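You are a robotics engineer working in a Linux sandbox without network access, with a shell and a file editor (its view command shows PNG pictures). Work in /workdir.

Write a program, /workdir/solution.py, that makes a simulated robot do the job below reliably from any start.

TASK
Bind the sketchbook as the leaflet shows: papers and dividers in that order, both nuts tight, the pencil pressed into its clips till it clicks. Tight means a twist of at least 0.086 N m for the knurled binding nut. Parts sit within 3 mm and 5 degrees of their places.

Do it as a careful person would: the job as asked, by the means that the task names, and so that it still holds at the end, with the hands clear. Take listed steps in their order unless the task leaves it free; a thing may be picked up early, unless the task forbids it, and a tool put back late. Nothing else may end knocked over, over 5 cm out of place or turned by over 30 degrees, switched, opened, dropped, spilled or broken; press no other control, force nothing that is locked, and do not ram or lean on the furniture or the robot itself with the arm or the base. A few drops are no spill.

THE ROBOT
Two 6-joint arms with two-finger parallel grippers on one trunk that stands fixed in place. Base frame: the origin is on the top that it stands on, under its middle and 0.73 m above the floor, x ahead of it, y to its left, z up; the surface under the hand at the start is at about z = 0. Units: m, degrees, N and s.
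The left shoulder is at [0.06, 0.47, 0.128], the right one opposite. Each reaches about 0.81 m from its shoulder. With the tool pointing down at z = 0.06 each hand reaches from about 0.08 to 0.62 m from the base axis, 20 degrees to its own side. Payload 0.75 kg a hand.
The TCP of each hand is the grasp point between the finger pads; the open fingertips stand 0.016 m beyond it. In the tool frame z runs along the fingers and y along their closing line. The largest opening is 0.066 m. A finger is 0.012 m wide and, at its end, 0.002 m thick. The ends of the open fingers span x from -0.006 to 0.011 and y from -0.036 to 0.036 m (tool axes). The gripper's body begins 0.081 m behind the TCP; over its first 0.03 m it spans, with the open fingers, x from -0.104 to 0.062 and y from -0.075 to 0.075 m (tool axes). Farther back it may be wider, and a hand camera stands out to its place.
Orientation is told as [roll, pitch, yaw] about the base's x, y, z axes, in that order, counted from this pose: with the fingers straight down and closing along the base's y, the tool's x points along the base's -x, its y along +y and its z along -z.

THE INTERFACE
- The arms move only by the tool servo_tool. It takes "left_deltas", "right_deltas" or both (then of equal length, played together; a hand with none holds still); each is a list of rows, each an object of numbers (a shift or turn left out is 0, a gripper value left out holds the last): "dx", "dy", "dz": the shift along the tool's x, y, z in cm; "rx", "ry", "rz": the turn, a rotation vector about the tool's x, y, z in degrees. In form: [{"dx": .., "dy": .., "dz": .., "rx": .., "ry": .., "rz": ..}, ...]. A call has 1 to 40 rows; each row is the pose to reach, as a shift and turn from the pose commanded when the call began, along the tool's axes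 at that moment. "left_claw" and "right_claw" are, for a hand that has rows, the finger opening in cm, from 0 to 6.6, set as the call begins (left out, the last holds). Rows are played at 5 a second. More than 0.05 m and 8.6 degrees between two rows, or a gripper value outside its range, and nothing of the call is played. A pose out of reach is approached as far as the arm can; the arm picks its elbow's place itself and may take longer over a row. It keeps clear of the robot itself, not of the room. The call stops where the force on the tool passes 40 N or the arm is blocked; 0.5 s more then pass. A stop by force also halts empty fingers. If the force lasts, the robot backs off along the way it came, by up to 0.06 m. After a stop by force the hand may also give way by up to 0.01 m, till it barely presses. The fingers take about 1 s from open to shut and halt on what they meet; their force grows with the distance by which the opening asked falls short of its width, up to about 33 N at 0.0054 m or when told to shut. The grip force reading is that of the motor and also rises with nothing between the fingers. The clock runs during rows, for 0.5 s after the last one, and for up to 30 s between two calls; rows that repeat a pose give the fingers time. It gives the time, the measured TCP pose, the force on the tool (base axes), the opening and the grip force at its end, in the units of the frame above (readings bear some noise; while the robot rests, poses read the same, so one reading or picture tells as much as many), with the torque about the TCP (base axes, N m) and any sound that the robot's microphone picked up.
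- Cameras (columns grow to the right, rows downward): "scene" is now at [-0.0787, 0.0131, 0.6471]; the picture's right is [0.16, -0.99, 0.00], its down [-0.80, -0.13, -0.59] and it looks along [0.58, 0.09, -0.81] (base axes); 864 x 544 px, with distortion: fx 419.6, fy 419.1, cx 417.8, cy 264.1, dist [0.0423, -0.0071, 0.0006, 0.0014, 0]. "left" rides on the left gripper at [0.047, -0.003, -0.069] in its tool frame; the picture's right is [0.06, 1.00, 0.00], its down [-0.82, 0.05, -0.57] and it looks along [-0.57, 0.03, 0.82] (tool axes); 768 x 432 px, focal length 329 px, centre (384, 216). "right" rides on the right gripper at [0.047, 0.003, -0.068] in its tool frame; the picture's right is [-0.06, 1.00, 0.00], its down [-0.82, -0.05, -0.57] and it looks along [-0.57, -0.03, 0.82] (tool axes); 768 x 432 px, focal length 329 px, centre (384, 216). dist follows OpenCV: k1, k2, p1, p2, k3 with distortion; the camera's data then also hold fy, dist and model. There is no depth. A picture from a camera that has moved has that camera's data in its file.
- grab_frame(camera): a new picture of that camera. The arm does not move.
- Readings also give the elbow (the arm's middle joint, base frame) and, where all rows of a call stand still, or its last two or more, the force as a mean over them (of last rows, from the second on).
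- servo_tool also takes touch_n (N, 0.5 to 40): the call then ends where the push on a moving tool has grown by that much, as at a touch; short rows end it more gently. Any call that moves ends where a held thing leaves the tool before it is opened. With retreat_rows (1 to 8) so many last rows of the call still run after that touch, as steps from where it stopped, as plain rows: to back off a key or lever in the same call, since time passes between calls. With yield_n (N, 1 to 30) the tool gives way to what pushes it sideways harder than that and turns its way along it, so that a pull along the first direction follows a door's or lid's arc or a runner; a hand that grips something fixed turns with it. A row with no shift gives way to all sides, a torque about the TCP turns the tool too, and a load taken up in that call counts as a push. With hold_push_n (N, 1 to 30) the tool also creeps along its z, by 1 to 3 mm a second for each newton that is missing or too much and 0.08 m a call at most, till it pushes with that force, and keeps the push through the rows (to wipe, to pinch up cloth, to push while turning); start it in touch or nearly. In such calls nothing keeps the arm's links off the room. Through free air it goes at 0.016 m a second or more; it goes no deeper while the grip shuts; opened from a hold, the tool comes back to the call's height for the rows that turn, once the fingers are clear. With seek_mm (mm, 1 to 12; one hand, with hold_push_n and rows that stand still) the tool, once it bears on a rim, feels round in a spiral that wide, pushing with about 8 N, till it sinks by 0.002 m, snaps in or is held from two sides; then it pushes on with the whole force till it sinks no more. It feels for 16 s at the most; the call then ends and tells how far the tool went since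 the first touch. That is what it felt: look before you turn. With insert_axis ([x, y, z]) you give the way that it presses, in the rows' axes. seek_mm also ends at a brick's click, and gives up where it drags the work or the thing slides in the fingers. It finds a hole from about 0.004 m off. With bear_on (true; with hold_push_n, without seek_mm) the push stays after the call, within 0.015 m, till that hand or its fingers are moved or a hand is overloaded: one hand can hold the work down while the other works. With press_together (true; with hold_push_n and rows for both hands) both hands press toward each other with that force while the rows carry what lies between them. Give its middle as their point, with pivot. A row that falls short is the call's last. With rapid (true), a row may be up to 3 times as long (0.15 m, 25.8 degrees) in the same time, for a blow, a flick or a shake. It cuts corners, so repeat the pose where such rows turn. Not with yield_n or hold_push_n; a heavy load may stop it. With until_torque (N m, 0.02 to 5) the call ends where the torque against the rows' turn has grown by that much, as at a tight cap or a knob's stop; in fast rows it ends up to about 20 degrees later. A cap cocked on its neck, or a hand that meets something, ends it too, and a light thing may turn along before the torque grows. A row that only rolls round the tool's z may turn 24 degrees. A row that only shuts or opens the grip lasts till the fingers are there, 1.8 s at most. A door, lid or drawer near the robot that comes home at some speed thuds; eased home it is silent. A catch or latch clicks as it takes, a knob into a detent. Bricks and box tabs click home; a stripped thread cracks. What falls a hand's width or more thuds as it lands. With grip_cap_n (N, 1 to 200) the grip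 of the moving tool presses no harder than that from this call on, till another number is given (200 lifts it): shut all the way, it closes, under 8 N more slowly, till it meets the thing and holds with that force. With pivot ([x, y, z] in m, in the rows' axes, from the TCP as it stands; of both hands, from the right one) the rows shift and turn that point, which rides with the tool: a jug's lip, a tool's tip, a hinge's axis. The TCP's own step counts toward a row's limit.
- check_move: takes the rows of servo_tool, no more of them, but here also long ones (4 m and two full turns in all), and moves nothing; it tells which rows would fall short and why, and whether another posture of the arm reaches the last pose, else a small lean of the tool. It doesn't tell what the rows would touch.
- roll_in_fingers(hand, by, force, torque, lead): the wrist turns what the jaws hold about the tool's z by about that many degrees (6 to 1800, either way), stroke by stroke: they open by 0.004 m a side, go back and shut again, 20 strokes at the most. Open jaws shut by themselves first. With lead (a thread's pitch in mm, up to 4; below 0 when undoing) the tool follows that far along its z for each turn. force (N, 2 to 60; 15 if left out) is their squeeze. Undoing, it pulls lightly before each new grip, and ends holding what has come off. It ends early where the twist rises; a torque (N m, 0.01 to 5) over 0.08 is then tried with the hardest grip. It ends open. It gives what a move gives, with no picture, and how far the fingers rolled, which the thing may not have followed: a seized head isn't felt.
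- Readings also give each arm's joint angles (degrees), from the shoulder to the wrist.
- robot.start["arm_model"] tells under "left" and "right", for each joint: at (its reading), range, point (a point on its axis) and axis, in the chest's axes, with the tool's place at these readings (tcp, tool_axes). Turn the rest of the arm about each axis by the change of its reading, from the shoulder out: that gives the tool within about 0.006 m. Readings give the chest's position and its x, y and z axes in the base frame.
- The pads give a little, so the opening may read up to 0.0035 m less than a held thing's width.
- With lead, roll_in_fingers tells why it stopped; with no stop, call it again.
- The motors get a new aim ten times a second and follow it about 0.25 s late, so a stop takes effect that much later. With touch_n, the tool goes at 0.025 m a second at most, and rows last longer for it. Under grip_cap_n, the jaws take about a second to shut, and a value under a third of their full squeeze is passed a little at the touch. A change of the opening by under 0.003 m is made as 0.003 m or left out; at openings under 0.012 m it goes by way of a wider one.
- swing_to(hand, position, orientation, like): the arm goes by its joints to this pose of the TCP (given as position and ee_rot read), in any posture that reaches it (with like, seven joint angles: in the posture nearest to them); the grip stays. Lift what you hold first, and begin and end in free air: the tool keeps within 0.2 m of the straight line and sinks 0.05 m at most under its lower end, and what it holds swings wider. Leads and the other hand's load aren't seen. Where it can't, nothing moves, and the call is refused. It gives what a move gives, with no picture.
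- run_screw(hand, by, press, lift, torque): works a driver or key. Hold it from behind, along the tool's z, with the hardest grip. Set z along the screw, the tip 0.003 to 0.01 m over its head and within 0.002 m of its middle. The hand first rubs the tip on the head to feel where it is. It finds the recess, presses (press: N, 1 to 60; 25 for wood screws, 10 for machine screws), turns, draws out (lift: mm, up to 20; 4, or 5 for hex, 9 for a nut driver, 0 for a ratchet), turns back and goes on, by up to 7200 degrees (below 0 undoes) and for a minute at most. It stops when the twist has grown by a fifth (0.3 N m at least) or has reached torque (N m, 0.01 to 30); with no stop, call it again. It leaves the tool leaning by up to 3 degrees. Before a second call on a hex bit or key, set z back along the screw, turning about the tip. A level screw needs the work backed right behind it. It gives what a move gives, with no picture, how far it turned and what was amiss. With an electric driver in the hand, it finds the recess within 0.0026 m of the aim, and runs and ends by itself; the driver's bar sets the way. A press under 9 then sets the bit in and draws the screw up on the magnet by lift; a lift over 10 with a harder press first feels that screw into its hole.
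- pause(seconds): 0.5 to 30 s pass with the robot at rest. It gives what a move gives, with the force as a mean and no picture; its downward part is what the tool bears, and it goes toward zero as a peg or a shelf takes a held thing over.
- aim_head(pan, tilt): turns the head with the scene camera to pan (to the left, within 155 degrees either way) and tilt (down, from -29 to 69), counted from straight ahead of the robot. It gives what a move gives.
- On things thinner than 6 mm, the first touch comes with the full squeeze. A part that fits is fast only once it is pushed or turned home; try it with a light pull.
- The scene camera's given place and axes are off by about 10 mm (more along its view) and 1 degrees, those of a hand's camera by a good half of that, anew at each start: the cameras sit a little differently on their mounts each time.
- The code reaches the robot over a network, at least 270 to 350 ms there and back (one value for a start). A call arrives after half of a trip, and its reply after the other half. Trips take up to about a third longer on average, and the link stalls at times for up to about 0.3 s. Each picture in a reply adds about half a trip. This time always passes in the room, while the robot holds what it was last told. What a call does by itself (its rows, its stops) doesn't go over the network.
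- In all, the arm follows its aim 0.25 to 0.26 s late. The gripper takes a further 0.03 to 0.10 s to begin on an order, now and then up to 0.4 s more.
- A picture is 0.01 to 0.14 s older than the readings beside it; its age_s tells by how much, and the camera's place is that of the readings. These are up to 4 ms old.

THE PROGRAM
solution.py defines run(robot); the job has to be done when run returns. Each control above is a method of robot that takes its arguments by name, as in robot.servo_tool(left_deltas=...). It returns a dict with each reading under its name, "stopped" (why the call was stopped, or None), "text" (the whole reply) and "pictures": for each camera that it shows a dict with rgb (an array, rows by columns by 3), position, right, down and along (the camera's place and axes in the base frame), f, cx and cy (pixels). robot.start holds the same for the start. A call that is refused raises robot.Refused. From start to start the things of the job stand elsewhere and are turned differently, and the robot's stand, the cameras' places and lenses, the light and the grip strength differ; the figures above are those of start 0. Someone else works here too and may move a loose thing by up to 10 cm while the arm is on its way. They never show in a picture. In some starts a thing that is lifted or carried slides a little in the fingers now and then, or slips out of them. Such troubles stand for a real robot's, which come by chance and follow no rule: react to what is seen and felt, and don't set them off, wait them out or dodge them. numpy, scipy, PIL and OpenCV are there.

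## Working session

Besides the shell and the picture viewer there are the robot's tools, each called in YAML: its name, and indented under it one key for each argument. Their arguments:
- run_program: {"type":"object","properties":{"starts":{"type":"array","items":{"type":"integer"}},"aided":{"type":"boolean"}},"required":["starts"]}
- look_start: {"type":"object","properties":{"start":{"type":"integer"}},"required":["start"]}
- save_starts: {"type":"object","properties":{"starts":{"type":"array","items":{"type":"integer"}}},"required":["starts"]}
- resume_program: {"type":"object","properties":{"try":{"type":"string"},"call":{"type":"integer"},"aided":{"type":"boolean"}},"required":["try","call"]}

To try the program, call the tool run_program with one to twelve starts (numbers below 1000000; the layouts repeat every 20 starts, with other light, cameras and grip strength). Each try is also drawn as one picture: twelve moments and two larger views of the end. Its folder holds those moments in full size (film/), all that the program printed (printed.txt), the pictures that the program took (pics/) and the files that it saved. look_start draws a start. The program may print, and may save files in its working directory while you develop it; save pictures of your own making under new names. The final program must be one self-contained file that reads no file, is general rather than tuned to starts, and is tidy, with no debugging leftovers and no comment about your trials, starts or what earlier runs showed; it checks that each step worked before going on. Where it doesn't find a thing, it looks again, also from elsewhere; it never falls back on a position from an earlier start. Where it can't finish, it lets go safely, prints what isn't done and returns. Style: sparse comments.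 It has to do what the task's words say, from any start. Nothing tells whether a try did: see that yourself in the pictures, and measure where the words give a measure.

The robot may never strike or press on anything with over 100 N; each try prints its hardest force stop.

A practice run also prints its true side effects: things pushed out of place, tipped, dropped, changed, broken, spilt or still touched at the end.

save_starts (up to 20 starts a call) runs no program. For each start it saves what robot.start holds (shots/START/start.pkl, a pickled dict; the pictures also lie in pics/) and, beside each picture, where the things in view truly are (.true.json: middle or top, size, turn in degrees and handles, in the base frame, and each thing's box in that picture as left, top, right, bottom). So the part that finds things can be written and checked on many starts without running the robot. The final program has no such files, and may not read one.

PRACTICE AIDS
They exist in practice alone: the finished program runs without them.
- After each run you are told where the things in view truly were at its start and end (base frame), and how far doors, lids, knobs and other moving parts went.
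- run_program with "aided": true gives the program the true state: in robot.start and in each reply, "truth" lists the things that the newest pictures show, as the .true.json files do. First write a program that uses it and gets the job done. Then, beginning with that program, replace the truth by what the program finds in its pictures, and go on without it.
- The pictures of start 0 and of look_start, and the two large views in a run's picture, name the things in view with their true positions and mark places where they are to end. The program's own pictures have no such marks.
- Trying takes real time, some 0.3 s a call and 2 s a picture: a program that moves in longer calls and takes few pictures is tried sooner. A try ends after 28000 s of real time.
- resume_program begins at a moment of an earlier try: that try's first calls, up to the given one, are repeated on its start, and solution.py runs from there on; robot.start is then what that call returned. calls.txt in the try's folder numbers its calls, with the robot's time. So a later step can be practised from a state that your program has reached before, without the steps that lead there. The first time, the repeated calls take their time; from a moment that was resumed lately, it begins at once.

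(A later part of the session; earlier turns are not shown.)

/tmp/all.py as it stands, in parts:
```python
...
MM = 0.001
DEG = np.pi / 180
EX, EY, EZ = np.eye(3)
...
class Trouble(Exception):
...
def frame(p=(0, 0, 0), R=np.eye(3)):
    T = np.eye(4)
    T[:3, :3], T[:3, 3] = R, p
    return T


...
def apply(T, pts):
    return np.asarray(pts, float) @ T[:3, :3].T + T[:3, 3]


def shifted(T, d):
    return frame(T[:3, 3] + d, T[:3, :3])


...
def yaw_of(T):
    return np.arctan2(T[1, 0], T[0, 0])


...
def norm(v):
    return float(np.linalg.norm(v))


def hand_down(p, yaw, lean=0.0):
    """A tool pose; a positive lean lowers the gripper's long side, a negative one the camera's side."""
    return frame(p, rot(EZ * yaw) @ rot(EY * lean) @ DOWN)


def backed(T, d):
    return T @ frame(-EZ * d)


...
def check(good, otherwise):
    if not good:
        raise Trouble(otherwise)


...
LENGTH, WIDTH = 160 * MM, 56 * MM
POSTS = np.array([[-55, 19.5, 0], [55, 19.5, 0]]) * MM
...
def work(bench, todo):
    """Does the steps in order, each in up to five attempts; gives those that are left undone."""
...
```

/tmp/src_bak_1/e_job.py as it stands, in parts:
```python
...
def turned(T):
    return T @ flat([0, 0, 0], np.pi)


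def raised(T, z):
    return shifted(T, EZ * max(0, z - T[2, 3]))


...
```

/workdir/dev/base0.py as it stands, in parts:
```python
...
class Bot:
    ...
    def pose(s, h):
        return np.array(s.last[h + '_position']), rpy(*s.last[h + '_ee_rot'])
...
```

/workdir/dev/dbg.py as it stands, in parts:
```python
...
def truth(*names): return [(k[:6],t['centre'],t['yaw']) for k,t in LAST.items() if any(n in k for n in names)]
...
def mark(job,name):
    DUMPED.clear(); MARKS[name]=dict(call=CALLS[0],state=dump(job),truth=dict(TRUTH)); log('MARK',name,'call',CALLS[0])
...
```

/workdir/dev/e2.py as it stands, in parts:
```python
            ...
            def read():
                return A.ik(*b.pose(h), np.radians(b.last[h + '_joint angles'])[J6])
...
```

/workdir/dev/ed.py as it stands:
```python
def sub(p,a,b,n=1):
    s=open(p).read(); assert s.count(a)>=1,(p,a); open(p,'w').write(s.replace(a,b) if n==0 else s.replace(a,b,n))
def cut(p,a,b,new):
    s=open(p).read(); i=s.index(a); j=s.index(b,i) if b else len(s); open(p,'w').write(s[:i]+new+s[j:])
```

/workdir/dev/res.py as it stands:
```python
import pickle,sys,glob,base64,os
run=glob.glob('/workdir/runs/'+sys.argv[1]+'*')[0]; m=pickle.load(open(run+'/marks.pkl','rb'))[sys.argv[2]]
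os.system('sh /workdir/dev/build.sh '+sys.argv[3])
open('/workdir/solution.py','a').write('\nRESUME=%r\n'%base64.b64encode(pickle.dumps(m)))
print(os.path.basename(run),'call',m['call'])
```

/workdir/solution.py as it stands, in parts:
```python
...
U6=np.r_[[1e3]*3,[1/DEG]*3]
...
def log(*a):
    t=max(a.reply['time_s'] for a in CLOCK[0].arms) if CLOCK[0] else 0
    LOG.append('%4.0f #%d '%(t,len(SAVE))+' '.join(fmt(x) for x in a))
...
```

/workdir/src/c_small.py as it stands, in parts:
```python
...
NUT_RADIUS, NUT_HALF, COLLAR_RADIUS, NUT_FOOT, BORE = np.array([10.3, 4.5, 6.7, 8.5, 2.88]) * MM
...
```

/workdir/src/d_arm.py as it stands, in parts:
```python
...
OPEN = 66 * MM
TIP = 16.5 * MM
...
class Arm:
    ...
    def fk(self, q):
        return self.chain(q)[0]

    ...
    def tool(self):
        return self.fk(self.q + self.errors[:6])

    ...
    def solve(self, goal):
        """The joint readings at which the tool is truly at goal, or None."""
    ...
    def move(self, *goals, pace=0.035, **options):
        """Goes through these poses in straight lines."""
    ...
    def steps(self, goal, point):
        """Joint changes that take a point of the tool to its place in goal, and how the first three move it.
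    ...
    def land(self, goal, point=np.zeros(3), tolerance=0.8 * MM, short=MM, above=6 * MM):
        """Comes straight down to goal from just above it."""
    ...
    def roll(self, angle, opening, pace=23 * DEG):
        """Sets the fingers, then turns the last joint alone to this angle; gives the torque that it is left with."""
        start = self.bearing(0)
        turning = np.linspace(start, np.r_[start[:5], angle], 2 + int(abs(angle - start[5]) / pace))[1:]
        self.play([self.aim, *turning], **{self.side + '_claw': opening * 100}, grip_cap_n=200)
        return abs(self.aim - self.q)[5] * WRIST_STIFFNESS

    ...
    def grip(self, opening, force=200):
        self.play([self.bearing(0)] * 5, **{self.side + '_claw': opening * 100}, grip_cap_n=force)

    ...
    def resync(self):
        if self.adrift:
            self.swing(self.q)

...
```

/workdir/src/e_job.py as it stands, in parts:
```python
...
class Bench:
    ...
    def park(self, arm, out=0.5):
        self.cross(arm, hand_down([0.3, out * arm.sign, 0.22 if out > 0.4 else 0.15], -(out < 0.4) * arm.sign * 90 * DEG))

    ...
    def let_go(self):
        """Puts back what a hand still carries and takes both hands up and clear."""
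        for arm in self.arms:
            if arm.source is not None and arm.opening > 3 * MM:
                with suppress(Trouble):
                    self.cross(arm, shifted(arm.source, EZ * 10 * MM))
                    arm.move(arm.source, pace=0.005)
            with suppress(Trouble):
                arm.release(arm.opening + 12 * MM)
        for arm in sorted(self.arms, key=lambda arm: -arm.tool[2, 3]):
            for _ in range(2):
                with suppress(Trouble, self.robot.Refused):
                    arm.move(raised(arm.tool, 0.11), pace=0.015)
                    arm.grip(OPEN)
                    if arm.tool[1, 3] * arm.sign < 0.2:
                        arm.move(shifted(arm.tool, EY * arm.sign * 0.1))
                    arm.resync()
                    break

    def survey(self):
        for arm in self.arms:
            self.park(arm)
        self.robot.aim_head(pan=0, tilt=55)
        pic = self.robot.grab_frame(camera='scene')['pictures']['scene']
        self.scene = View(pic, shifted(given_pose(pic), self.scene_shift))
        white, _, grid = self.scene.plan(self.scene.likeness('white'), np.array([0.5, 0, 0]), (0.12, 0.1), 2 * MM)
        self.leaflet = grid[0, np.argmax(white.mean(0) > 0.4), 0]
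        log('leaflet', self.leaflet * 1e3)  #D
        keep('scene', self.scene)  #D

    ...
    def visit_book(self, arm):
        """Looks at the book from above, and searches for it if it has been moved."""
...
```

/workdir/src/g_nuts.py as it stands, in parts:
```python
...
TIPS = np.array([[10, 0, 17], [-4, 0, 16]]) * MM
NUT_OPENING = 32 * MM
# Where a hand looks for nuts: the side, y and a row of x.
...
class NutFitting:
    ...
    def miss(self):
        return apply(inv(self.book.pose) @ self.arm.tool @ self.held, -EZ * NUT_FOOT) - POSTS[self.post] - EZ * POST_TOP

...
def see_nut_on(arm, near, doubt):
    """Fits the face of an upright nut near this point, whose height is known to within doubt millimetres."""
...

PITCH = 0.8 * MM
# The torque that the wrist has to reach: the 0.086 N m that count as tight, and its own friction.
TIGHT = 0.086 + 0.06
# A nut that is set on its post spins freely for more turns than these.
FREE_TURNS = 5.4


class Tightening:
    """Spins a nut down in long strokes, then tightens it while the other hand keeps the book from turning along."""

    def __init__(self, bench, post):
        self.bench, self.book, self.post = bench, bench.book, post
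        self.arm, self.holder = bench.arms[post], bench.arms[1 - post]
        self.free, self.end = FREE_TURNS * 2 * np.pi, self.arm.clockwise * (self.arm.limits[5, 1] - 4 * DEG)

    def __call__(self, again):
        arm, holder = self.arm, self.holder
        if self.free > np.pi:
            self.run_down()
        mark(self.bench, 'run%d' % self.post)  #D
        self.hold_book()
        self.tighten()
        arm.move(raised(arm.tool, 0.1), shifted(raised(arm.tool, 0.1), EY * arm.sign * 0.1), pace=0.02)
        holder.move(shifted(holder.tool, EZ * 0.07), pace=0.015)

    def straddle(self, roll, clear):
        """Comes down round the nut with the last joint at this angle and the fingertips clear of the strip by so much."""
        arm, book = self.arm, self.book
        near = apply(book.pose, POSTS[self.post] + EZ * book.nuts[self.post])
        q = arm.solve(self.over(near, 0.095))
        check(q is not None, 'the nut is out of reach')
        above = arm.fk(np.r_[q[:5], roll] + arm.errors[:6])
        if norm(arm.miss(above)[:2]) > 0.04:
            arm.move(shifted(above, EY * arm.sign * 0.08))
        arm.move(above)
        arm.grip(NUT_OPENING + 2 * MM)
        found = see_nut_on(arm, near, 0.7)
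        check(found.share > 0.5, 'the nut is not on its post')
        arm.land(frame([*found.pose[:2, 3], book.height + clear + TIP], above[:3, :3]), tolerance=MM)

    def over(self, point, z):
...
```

```bash
cd /workdir; cut -c1-230 runs/036_start1/log.txt | head -90
```

```text
 790  0.1m #1 book 0.77 0.79 [0.71 1.14 2.27 0.10 -0.61 -0.20] [0.21 -0.35 -0.25 1.34 0.75 -0.73]
 796  0.1m #1   nut on 0.58 0.98 [188.9 52.3 52.9]
 814  1.1m #2     spun 342.00 0.06 19.30 [188.9 52.4 60.7] [('back c', [0.176, 0.004, 0.025], -90.0), ('knurle', [0.196, 0.059, 0.051], -107.0), ('knurle', [0.195, -0.051, 0.051], -152.0)]
 823  2.1m #2     spun 342.00 0.10 19.60 [187.5 52.6 61.3] [('back c', [0.175, 0.004, 0.025], -90.0), ('knurle', [0.194, 0.059, 0.05], -88.0), ('knurle', [0.194, -0.051, 0.051], -152.0)]
 832  3.0m #2     spun 342.00 0.20 19.50 [187.5 52.9 61.6] [('back c', [0.174, 0.004, 0.025], -91.0), ('knurle', [0.194, 0.059, 0.049], -67.0), ('knurle', [0.193, -0.051, 0.051], -152.0)]
 842  4.0m #2     spun 342.00 0.19 19.60 [186.7 53.3 61.6] [('back c', [0.174, 0.005, 0.025], -90.0), ('knurle', [0.194, 0.059, 0.049], -48.0), ('knurle', [0.193, -0.051, 0.051], -152.0)]
 851  4.9m #2     spun 342.00 0.17 19.50 [185.9 54.0 61.9] [('back c', [0.173, 0.005, 0.025], -90.0), ('knurle', [0.193, 0.06, 0.048], -29.0), ('knurle', [0.192, -0.05, 0.051], -152.0)]
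 859  5.8m #2     spun 234.00 0.16 19.60 [185.0 54.4 62.0] [('back c', [0.173, 0.005, 0.025], -90.0), ('knurle', [0.193, 0.06, 0.047], 95.0), ('knurle', [0.192, -0.05, 0.051], -152.0)]
 863  6.0m #2 MARK run0 call 394
 878  6.1m #3 book 0.73 0.84 [-3.26 -2.17 0.55 -0.15 -0.50 -0.03] [0.52 0.25 0.02 -0.39 3.54 -3.38]
 893  6.3m #3   holder [1.71 1.19 -0.84 0.49 -0.04 -0.71]
 906  6.4m #3   nut on 0.61 0.85 [185.7 54.9 48.7]
 926  8.7m #4     spun 342.00 0.08 4.20 [182.4 51.0 60.0] [('back c', [0.167, 0.014, 0.027], -87.0), ('knurle', [0.183, 0.07, 0.047], 178.0), ('knurle', [0.189, -0.039, 0.055], -148.0)]
 926  8.7m #4 PRINT tightening the left nut: the fingers missed the nut
 945 12.0m #4 MARK run0 call 422
 963 12.2m #5 book 0.71 0.83 [-5.84 9.13 -0.25 -0.18 0.28 4.26] [0.52 0.25 0.02 -0.39 3.54 -3.38]
 977 12.3m #5   holder [1.24 0.39 -0.10 -0.01 0.16 -0.52]
 990 12.4m #5   nut on 0.59 0.82 [176.7 64.6 49.2]
1010 15.3m #6     spun 110.00 0.21 19.60 [177.7 66.0 58.5] [('back c', [0.169, 0.014, 0.026], -86.0), ('knurle', [0.184, 0.071, 0.046], 95.0), ('knurle', [0.193, -0.039, 0.052], -147.0)]
1014 16.5m #6   nut on 0.68 0.95 [177.0 67.4 47.4]
1014 16.5m #7   end [('back c', [0.171, 0.015, 0.025], -84.0), ('knurle', [0.185, 0.072, 0.046], 96.0), ('knurle', [0.195, -0.038, 0.052], -146.0)]
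1014 16.5m #7 PRINT tightening the left nut: the left arm cannot reach [0.18 0.17 0.1 ]
1034 20.1m #7 MARK run0 call 453
1052 20.2m #8 book 0.72 0.83 [1.48 0.38 -0.07 -0.15 0.02 -0.73] [0.52 0.25 0.02 -0.39 3.54 -3.38]
1066 20.4m #8   holder [1.19 0.99 0.67 -0.06 0.03 -0.24]
1079 20.5m #8   nut on 0.58 0.88 [178.4 65.5 47.7]
1098 22.7m #9     spun 110.00 0.27 19.50 [179.7 66.4 59.4] [('back c', [0.17, 0.015, 0.025], -87.0), ('knurle', [0.187, 0.07, 0.046], 81.0), ('knurle', [0.193, -0.039, 0.051], -149.0)]
1102 23.5m #9   nut on 0.70 0.98 [179.5 66.1 47.8]
1102 23.5m #10   end [('back c', [0.171, 0.015, 0.025], -87.0), ('knurle', [0.187, 0.071, 0.046], 82.0), ('knurle', [0.193, -0.039, 0.051], -149.0)]
1102 23.5m #10 PRINT tightening the left nut: the left arm cannot reach [0.18 0.17 0.1 ]
1122 23.7m #10 MARK run0 call 484
1140 23.8m #11 book 0.72 0.86 [1.77 0.74 -0.15 -0.07 0.18 -0.25] [0.52 0.25 0.02 -0.39 3.54 -3.38]
1154 24.0m #11   holder [0.04 0.46 0.51 0.21 0.13 -0.41]
1167 24.1m #11   nut on 0.60 0.90 [180.3 65.4 48.9]
1188 27.4m #12     spun 110.00 0.16 19.50 [184.1 66.2 59.5] [('back c', [0.175, 0.015, 0.026], -87.0), ('knurle', [0.192, 0.071, 0.046], 71.0), ('knurle', [0.197, -0.039, 0.052], -149.0)]
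1192 28.5m #12   nut on 0.67 0.97 [184.5 66.3 47.5]
1192 28.5m #13   end [('back c', [0.177, 0.014, 0.025], -85.0), ('knurle', [0.192, 0.071, 0.046], 73.0), ('knurle', [0.201, -0.039, 0.051], -147.0)]
1192 28.5m #13 PRINT tightening the left nut: the left arm cannot reach [0.18 0.17 0.1 ]
1212 32.7m #13 MARK run0 call 516
1231 33.0m #14 book 0.72 0.81 [6.04 -1.53 -0.02 -0.24 0.01 1.08] [0.52 0.25 0.02 -0.39 3.54 -3.38]
1245 33.3m #14   holder [-0.64 -0.12 0.08 -0.12 -0.06 0.04]
Traceback (most recent call last):
  File "solution.py", line 1807, in run
    resumed(job)
    ~~~~~~~^^^^^
  File "solution.py", line 1816, in resumed
    work(bench,steps(bench)[10:])
    ~~~~^^^^^^^^^^^^^^^^^^^^^^^^^
  File "solution.py", line 1715, in work
    step(attempt > 0)
    ~~~~^^^^^^^^^^^^^
  File "solution.py", line 1499, in __call__
    self.tighten()
    ~~~~~~~~~~~~^^
  File "solution.py", line 1555, in tighten
    self.straddle(arm.limits[5, 1] - 30 * DEG, 2.5 * MM)
    ~~~~~~~~~~~~~^^^^^^^^^^^^^^^^^^^^^^^^^^^^^^^^^^^^^^^
  File "solution.py", line 1512, in straddle
    arm.move(above)
    ~~~~~~~~^^^^^^^
  File "solution.py", line 752, in move
    self.play(aims + aims[-1:] * 3, **options)
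    ~~~~~~~~~^^^^^^^^^^^^^^^^^^^^^^^^^^^^^^^^^
  File "solution.py", line 1758, in play
    try: return _play(self,aims,**k)
                ~~~~~^^^^^^^^^^^^^^^
  File "solution.py", line 730, in play
    self.send([base @ self.fk(aim) for aim in path[i:i + 40]], **options)
    ~~~~~~~~~^^^^^^^^^^^^^^^^^^^^^^^^^^^^^^^^^^^^^^^^^^^^^^^^^^^^^^^^^^^^
  File "solution.py", line 720, in send
    self.take(self.robot.servo_tool(**{self.side + '_deltas': rows}, **options))
              ~~~~~~~~~~~~~~~~~~~~~^^^^^^^^^^^^^^^^^^^^^^^^^^^^^^^^^^^^^^^^^^^^
  File "solution.py", line 1768, in call
    if time.time()-T0>WALL[0]: raise KeyboardInterrupt('wall')
                               ^^^^^^^^^^^^^^^^^^^^^^^^^^^^^^^
KeyboardInterrupt: wall

wall Tue Dec 29 08:16:40 2026 Tue Dec 29 08:51:57 2026
```

```bash
cd /workdir && python - <<'E'
exec(open('dev/ed.py').read())
p='src/g_nuts.py'
cut(p,"PITCH = 0.8",None,'''PITCH = 0.8 * MM
# The torque that the wrist has to reach: the 0.086 N m that count as tight, and its own friction.
TIGHT = 0.086 + 0.06
# A nut that is set on its post spins freely for more turns than these.
FREE_TURNS = 5.7


class Tightening:
    """Spins a nut down in long strokes, then tightens it while the other hand keeps the book from turning along."""

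    def __init__(self, bench, post):
        self.bench, self.book, self.post = bench, bench.book, post
        self.arm, self.holder = bench.arms[post], bench.arms[1 - post]
        self.free, self.strokes = FREE_TURNS * 2 * np.pi, 0

    def __call__(self, again):
        if self.free > DEG:
            self.run_down()
        mark(self.bench, 'run%d' % self.post)  #D
        self.hold_book()
        self.tighten()

    def grip_pose(self, nut, clear):
        return frame([*nut[:2], self.book.height + clear + TIP], self.arm.tool[:3, :3])

    def straddle(self, roll, clear):
        """Comes down round the nut with the last joint at this angle and the fingertips clear of the strip by so much."""
        arm, book = self.arm, self.book
        near = apply(book.pose, POSTS[self.post] + EZ * book.nuts[self.post])
        q = arm.solve(hand_down([*near[:2], 0.095], yaw_of(book.pose) + np.pi * (arm.sign < 0)))
        check(q is not None, 'the nut is out of reach')
        above = arm.fk(np.r_[q[:5], roll] + arm.errors[:6])
        if norm(arm.miss(above)[:2]) > 0.08:
            arm.move(shifted(above, EY * arm.sign * 0.08))
        arm.move(above)
        arm.grip(NUT_OPENING)
        found = see_nut_on(arm, near, 0.7)
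        check(found.share > 0.5, 'the nut is not on its post')
        arm.land(self.grip_pose(found.pose[:3, 3], clear), tolerance=MM)

    def stroke(self, end, pace):
        arm = self.arm
        twist = arm.roll(end, 0, pace)
        log('    spun', twist, arm.opening * 1e3, arm.tool[:3, 3] * 1e3, truth('knurl', 'back'))  #D
        check(abs(arm.opening - 2 * NUT_RADIUS) < 3 * MM, 'the fingers lost the nut')
        return twist

    def run_down(self):
        arm = self.arm
        end = arm.clockwise * (arm.limits[5, 1] - 4 * DEG)
        self.bench.visit_book(arm)
        self.bench.park(self.holder)
        self.straddle(arm.q[5], 4 * MM)
        while self.free > DEG:
            sweep = min(self.free, 2 * abs(end))
            arm.roll(end - arm.clockwise * sweep, NUT_OPENING)
            self.free -= sweep
            self.book.nuts[self.post] -= PITCH * sweep / (2 * np.pi)
            self.stroke(end, 23 * DEG)
        arm.roll(0, NUT_OPENING)
        arm.move(raised(arm.tool, 0.1), pace=0.015)

    def hold_book(self):
        """Comes round the far end of the book, leaning away from the other hand."""
        holder = self.holder
        self.bench.visit_book(holder)
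        end = turned(self.book.pose, holder.sign > 0)
        goal = backed(end @ hand_down([70 * MM, 0, 22 * MM], 0, 30 * DEG), TIP)
        holder.move(raised(holder.tool, 0.1), shifted(goal, EZ * 0.07))
        holder.move(shifted(goal, EZ * 0.03), goal, pace=0.012)
        log('  holder', holder.miss(goal) * U6)  #D
        check(norm(holder.miss(goal)[:3]) < 8 * MM, 'the fingers did not pass round the book')

    def tighten(self):
        """Turns, with the gripper's long side away from the other hand, till the pads slip on a nut that is down."""
        arm, book, holder = self.arm, self.book, self.holder
        middle, seated, clear = arm.limits[5, 1] - 62 * DEG, book.height + NUT_FOOT, 2.5 * MM
        start, end = middle + arm.clockwise * np.array([-54, 54]) * DEG
        self.straddle(middle, clear)
        arm.roll(start, NUT_OPENING)
        holder.grip(0, 20)
        check(abs(holder.opening - WIDTH) < 4 * MM, 'the fingers missed the book')
        for _ in range(14):
            twist = self.stroke(end, 10 * DEG)
            self.strokes += 1
            arm.roll(start, NUT_OPENING)
            found = see_nut_on(arm, np.r_[arm.tool[:2, 3], book.nuts[self.post]], 1)
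            check(found.share > 0.6, 'the nut is not between the fingers')
            if self.strokes > 3 and twist > TIGHT and found.pose[2, 3] < seated + 0.7 * MM:
                break
            if norm(arm.miss(self.grip_pose(found.pose[:3, 3], clear))[:3]) > 1.8 * MM:
                arm.move(self.grip_pose(found.pose[:3, 3], clear), pace=0.005)
        else:
            raise Trouble('the nut does not come tight')
        holder.grip(OPEN)
        holder.move(backed(holder.tool, 0.06), pace=0.02)
        arm.move(raised(arm.tool, 0.1), pace=0.015)
''')
sub(p,"NUT_OPENING = 32 * MM","NUT_OPENING = 33 * MM")
p='src/e_job.py'
cut(p,"        for arm in sorted(self.arms","    def survey",'''        for arm in sorted(self.arms, key=lambda arm: arm.tool[2, 3]):
            for _ in range(2):
                with suppress(Trouble, self.robot.Refused):
                    arm.move(raised(backed(arm.tool, 0.03), 0.1), pace=0.015)
                    arm.grip(OPEN)
                    arm.resync()
                    break

''')
E
cat > dev/x8.py <<'E'
def resumed(bench):
    WALL[0]=32*60
    s=steps(bench); work(bench,[s[11],s[10],s[12]])
E
python dev/res.py 032 'fitting the right nut' dev/x8.py
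```

```text
032_start1 call 368
```

resume_program:
  try: "032_start1"
  call: 368
  aided: true

```text
start 1: the program did not end by itself; ended at 1200 s after 132 calls; force stops 0; side effects: book front is still touched; book yellow is still touched; book strip is still touched; book nut1 is still touched; picture: runs/037_start1/film.png
truly, at the start (base frame, m): back cover middle [0.324, 0.071, 0.025], turned -86.0 degrees; white paper block middle [0.342, 0.359, 0.03], turned -92.0 degrees; red divider card middle [0.361, -0.192, 0.027], turned -87.0 degrees; brown paper block middle [0.429, 0.355, 0.03], turned -92.0 degrees; yellow divider card middle [0.274, -0.196, 0.027], turned -87.0 degrees; black paper block middle [0.255, 0.362, 0.03], turned -92.0 degrees; front cover middle [0.448, -0.189, 0.033], turned -87.0 degrees; walnut spine strip middle [0.356, -0.068, 0.028], turned 3.0 degrees; knurled binding nut middle [0.238, 0.238, 0.025], turned -92.0 degrees; knurled binding nut middle [0.426, 0.196, 0.009], turned 52.0 degrees; orange pocket pencil middle [0.398, 0.232, 0.029], turned -2.0 degrees; cover parts board middle [0.366, -0.163, 0.016], turned -87.0 degrees; paper parts board middle [0.347, 0.329, 0.016], turned -92.0 degrees; leaflet middle [0.619, 0.09, 0.133], turned -90.0 degrees
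truly, at the end (base frame, m): back cover middle [0.135, -0.016, 0.025], turned -172.0 degrees; white paper block middle [0.136, -0.017, 0.008], turned -173.0 degrees; red divider card middle [0.132, -0.017, 0.013], turned -173.0 degrees; brown paper block middle [0.135, -0.016, 0.018], turned -172.0 degrees; yellow divider card middle [0.132, -0.016, 0.023], turned -173.0 degrees; black paper block middle [0.135, -0.016, 0.028], turned -173.0 degrees; front cover middle [0.136, -0.017, 0.038], turned -172.0 degrees; walnut spine strip middle [0.138, -0.036, 0.038], turned 8.0 degrees; knurled binding nut middle [0.192, -0.028, 0.047], turned -42.0 degrees; knurled binding nut middle [0.083, -0.043, 0.046], turned -10.0 degrees; orange pocket pencil middle [0.398, 0.232, 0.029], turned -2.0 degrees; paper parts board middle [0.347, 0.329, 0.016], turned -92.0 degrees; cover parts board middle [0.366, -0.163, 0.016], turned -87.0 degrees
tightening the right nut: the right arm was stopped: stopped in row 13 (right hand): the held thing left the tool; the commanded pose is now the measured one
tightening the left nut: the fingers did not pass round the book
Traceback (most recent call last):
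  File "solution.py", line 1721, in work
    step(attempt > 0)
    ~~~~^^^^^^^^^^^^^
  File "solution.py", line 1495, in __call__
    self.hold_book()
    ~~~~~~~~~~~~~~^^
  File "solution.py", line 1547, in hold_book
    check(norm(holder.miss(goal)[:3]) < 8 * MM, 'the fingers did not pass round the book')
    ~~~~~^^^^^^^^^^^^^^^^^^^^^^^^^^^^^^^^^^^^^^^^^^^^^^^^^^^^^^^^^^^^^^^^^^^^^^^^^^^^^^^^^
  File "solution.py", line 101, in check
    raise Trouble(otherwise)
<run_path>.Trouble: the fingers did not pass round the book

During handling of the above exception, another exception occurred:

Traceback (most recent call last):
  File "solution.py", line 1813, in run
    resumed(job)
    ~~~~~~~^^^^^
  File "solution.py", line 1822, in resumed
    s=steps(bench); work(bench,[s[11],s[10],s[12]])
                    ~~~~^^^^^^^^^^^^^^^^^^^^^^^^^^^
  File "solution.py", line 1726, in work
    bench.let_go()
    ~~~~~~~~~~~~^^
  File "solution.py", line 969, in let_go
    arm.grip(OPEN)
    ~~~~~~~~^^^^^^
  File "solution.py", line 832, in grip
    self.play([self.bearing(0)] * 5, **{self.side + '_claw': opening * 100}, grip_cap_n=force)
    ~~~~~~~~~^^^^^^^^^^^^^^^^^^^^^^^^^^^^^^^^^^^^^^^^^^^^^^^^^^^^^^^^^^^^^^^^^^^^^^^^^^^^^^^^^
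  File "solution.py", line 1764, in play
    try: return _play(self,aims,**k)
                ~~~~~^^^^^^^^^^^^^^^
  File "solution.py", line 730, in play
    self.send([base @ self.fk(aim) for aim in path[i:i + 40]], **options)
    ~~~~~~~~~^^^^^^^^^^^^^^^^^^^^^^^^^^^^^^^^^^^^^^^^^^^^^^^^^^^^^^^^^^^^
  File "solution.py", line 720, in send
    self.take(self.robot.servo_tool(**{self.side + '_deltas': rows}, **options))
              ~~~~~~~~~~~~~~~~~~~~~^^^^^^^^^^^^^^^^^^^^^^^^^^^^^^^^^^^^^^^^^^^^
  File "solution.py", line 1774, in call
    if time.time()-T0>WALL[0]: raise KeyboardInterrupt('wall')
                               ^^^^^^^^^^^^^^^^^^^^^^^^^^^^^^^
KeyboardInterrupt: wall
```

```bash
cd /workdir; cut -c1-230 runs/037_start1/log.txt | head -90
```

```text
 797  0.1m #1 book 0.74 0.83 [1.19 -2.95 1.07 -0.25 -0.75 -0.15] [0.52 0.25 0.02 -0.39 3.54 -3.38]
 806  0.2m #1   nut on 0.70 0.93 [186.8 -59.1 52.5]
 820  1.1m #2     spun 0.18 19.30 [183.3 -58.6 60.6] [('back c', [0.175, 0.004, 0.025], -91.0), ('knurle', [0.195, 0.059, 0.052], -126.0), ('knurle', [0.193, -0.051, 0.051], -134.0)]
 830  2.2m #2     spun 0.08 19.60 [182.1 -58.8 60.3] [('back c', [0.174, 0.004, 0.025], -91.0), ('knurle', [0.195, 0.058, 0.052], -126.0), ('knurle', [0.192, -0.051, 0.05], -116.0)]
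 840  3.3m #2     spun 0.14 19.50 [179.8 -58.3 60.1] [('back c', [0.173, 0.004, 0.025], -93.0), ('knurle', [0.194, 0.059, 0.052], -127.0), ('knurle', [0.189, -0.051, 0.049], -96.0)]
 849  4.3m #2     spun 0.17 19.60 [177.8 -58.0 60.3] [('back c', [0.172, 0.005, 0.025], -93.0), ('knurle', [0.194, 0.059, 0.052], -128.0), ('knurle', [0.187, -0.051, 0.049], -77.0)]
 859  5.5m #2     spun 0.12 19.30 [175.8 -57.7 60.6] [('back c', [0.17, 0.005, 0.025], -94.0), ('knurle', [0.193, 0.059, 0.052], -129.0), ('knurle', [0.185, -0.051, 0.048], -60.0)]
 868  6.6m #2     spun 0.15 19.30 [173.4 -57.8 60.9] [('back c', [0.169, 0.005, 0.025], -95.0), ('knurle', [0.193, 0.058, 0.052], -130.0), ('knurle', [0.183, -0.051, 0.047], -43.0)]
 874  6.8m #2 MARK run1 call 393
 885  6.9m #3 book 0.74 0.80 [-9.14 4.15 0.94 -0.34 0.89 -5.43] [0.21 -0.35 -0.25 1.34 0.75 -0.73]
 900  7.1m #3   holder [-0.03 -0.23 -0.71 -0.12 -0.14 -0.02]
 911  7.2m #3   nut on 0.71 0.77 [174.5 -58.0 48.8]
 927  8.7m #4     spun 0.21 19.50 [174.1 -59.4 59.6] [('back c', [0.169, 0.006, 0.025], -95.0), ('knurle', [0.193, 0.059, 0.051], -129.0), ('knurle', [0.184, -0.051, 0.046], -150.0)]
 930  9.7m #4   nut on 0.71 0.88 [174.6 -58.5 48.1]
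 934 11.1m #5     spun 0.29 19.50 [173.4 -59.1 59.7] [('back c', [0.168, 0.005, 0.026], -95.0), ('knurle', [0.192, 0.058, 0.052], -130.0), ('knurle', [0.183, -0.052, 0.047], 145.0)]
 937 12.0m #5   nut on 0.68 0.93 [174.3 -59.4 47.9]
 943 13.5m #6     spun 0.19 19.50 [173.3 -59.9 59.2] [('back c', [0.168, 0.004, 0.026], -95.0), ('knurle', [0.192, 0.057, 0.053], -130.0), ('knurle', [0.183, -0.052, 0.047], 137.0)]
 946 14.4m #6   nut on 0.67 0.93 [173.7 -59.8 48.8]
 950 15.6m #7     spun 0.13 19.50 [172.5 -59.9 59.4] [('back c', [0.168, 0.004, 0.026], -95.0), ('knurle', [0.192, 0.057, 0.053], -130.0), ('knurle', [0.182, -0.053, 0.047], 134.0)]
 953 16.5m #7   nut on 0.67 0.92 [173.2 -59.8 48.2]
 958 17.8m #8 STOP stopped in row 13 (right hand): the held thing left the tool; the commanded pose is now the measured one
 958 17.8m #8 PRINT tightening the right nut: the right arm was stopped: stopped in row 13 (right hand): the held thing left the tool; the commanded pose is now the measured one
 971 18.1m #8 MARK run1 call 431
 994 18.3m #9 book 0.73 0.78 [-1.81 -6.67 0.42 -0.01 -0.02 -0.25] [0.21 -0.35 -0.25 1.34 0.75 -0.73]
1008 18.5m #9   holder [1.14 1.71 0.56 0.08 -0.08 0.18]
1020 18.6m #9   nut on 0.72 0.88 [171.3 -65.7 48.7]
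1034 20.1m #10     spun 0.24 19.50 [172.0 -66.2 58.8] [('back c', [0.166, -0.002, 0.025], -95.0), ('knurle', [0.19, 0.051, 0.052], -129.0), ('knurle', [0.181, -0.059, 0.046], 51.0)]
1037 21.1m #10   nut on 0.68 0.88 [170.1 -67.5 48.0]
1044 21.4m #11 MARK tightening the right nut call 455
1062 21.6m #12 book 0.72 0.82 [-1.21 -1.12 0.06 0.06 -0.59 0.84] [0.21 -0.35 -0.25 1.34 0.75 -0.73]
1071 21.7m #12   nut on 0.58 1.00 [181.5 43.9 52.4]
1087 22.3m #13     spun 0.12 19.30 [180.7 43.5 61.2] [('back c', [0.14, 0.015, 0.025], -124.0), ('knurle', [0.187, 0.05, 0.051], -110.0), ('knurle', [0.125, -0.041, 0.047], 21.0)]
1096 23.0m #13     spun 0.11 19.50 [180.3 43.4 62.2] [('back c', [0.138, 0.017, 0.025], -128.0), ('knurle', [0.187, 0.049, 0.05], -90.0), ('knurle', [0.12, -0.038, 0.047], 18.0)]
1106 23.6m #13     spun 0.03 19.50 [179.6 42.3 62.5] [('back c', [0.136, 0.019, 0.025], -130.0), ('knurle', [0.186, 0.049, 0.05], -70.0), ('knurle', [0.116, -0.035, 0.047], 16.0)]
1116 24.4m #13     spun 0.09 19.60 [179.3 42.0 63.5] [('back c', [0.131, 0.031, 0.025], -143.0), ('knurle', [0.186, 0.049, 0.049], -51.0), ('knurle', [0.098, -0.017, 0.047], 2.0)]
1125 25.3m #13     spun 0.06 19.50 [179.3 41.5 64.4] [('back c', [0.131, 0.031, 0.025], -144.0), ('knurle', [0.186, 0.048, 0.048], -32.0), ('knurle', [0.097, -0.016, 0.047], 3.0)]
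1135 27.9m #13     spun 0.11 19.30 [179.4 40.8 65.4] [('back c', [0.131, 0.031, 0.026], -144.0), ('knurle', [0.187, 0.047, 0.048], -13.0), ('knurle', [0.097, -0.017, 0.047], 13.0)]
1140 29.0m #13 MARK run0 call 482
1152 30.6m #14 book 0.22 0.26 [-19.5 24.0 0.32 0.23 0.56 -18.1] [0.52 0.25 0.02 -0.39 3.54 -3.38]
1162 30.7m #14 leaflet 528.00
1162 30.7m #15 spot front cover 0.71 [117.5 32.5 36.0] -144.00
1173 30.8m #16 book 0.71 0.80 [2.84 1.40 0.35 1.03 -0.82 -0.98] [0.52 0.25 0.02 -0.39 3.54 -3.38]
1191 31.0m #16   holder [-19.8 -62.7 -25.4 -30.5 -35.5 129.1]
1191 31.0m #16 PRINT tightening the left nut: the fingers did not pass round the book
Traceback (most recent call last):
  File "solution.py", line 1721, in work
    step(attempt > 0)
    ~~~~^^^^^^^^^^^^^
  File "solution.py", line 1495, in __call__
    self.hold_book()
    ~~~~~~~~~~~~~~^^
  File "solution.py", line 1547, in hold_book
    check(norm(holder.miss(goal)[:3]) < 8 * MM, 'the fingers did not pass round the book')
    ~~~~~^^^^^^^^^^^^^^^^^^^^^^^^^^^^^^^^^^^^^^^^^^^^^^^^^^^^^^^^^^^^^^^^^^^^^^^^^^^^^^^^^
  File "solution.py", line 101, in check
    raise Trouble(otherwise)
<run_path>.Trouble: the fingers did not pass round the book

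During handling of the above exception, another exception occurred:

Traceback (most recent call last):
  File "solution.py", line 1813, in run
    resumed(job)
    ~~~~~~~^^^^^
  File "solution.py", line 1822, in resumed
    s=steps(bench); work(bench,[s[11],s[10],s[12]])
                    ~~~~^^^^^^^^^^^^^^^^^^^^^^^^^^^
  File "solution.py", line 1726, in work
    bench.let_go()
    ~~~~~~~~~~~~^^
  File "solution.py", line 969, in let_go
    arm.grip(OPEN)
    ~~~~~~~~^^^^^^
  File "solution.py", line 832, in grip
    self.play([self.bearing(0)] * 5, **{self.side + '_claw': opening * 100}, grip_cap_n=force)
    ~~~~~~~~~^^^^^^^^^^^^^^^^^^^^^^^^^^^^^^^^^^^^^^^^^^^^^^^^^^^^^^^^^^^^^^^^^^^^^^^^^^^^^^^^^
  File "solution.py", line 1764, in play
    try: return _play(self,aims,**k)
                ~~~~~^^^^^^^^^^^^^^^
  File "solution.py", line 730, in play
    self.send([base @ self.fk(aim) for aim in path[i:i + 40]], **options)
    ~~~~~~~~~^^^^^^^^^^^^^^^^^^^^^^^^^^^^^^^^^^^^^^^^^^^^^^^^^^^^^^^^^^^^
  File "solution.py", line 720, in send
    self.take(self.robot.servo_tool(**{self.side + '_deltas': rows}, **options))
              ~~~~~~~~~~~~~~~~~~~~~^^^^^^^^^^^^^^^^^^^^^^^^^^^^^^^^^^^^^^^^^^^^
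  File "solution.py", line 1774, in call
    if time.time()-T0>WALL[0]: raise KeyboardInterrupt('wall')
                               ^^^^^^^^^^^^^^^^^^^^^^^^^^^^^^^
KeyboardInterrupt: wall
```

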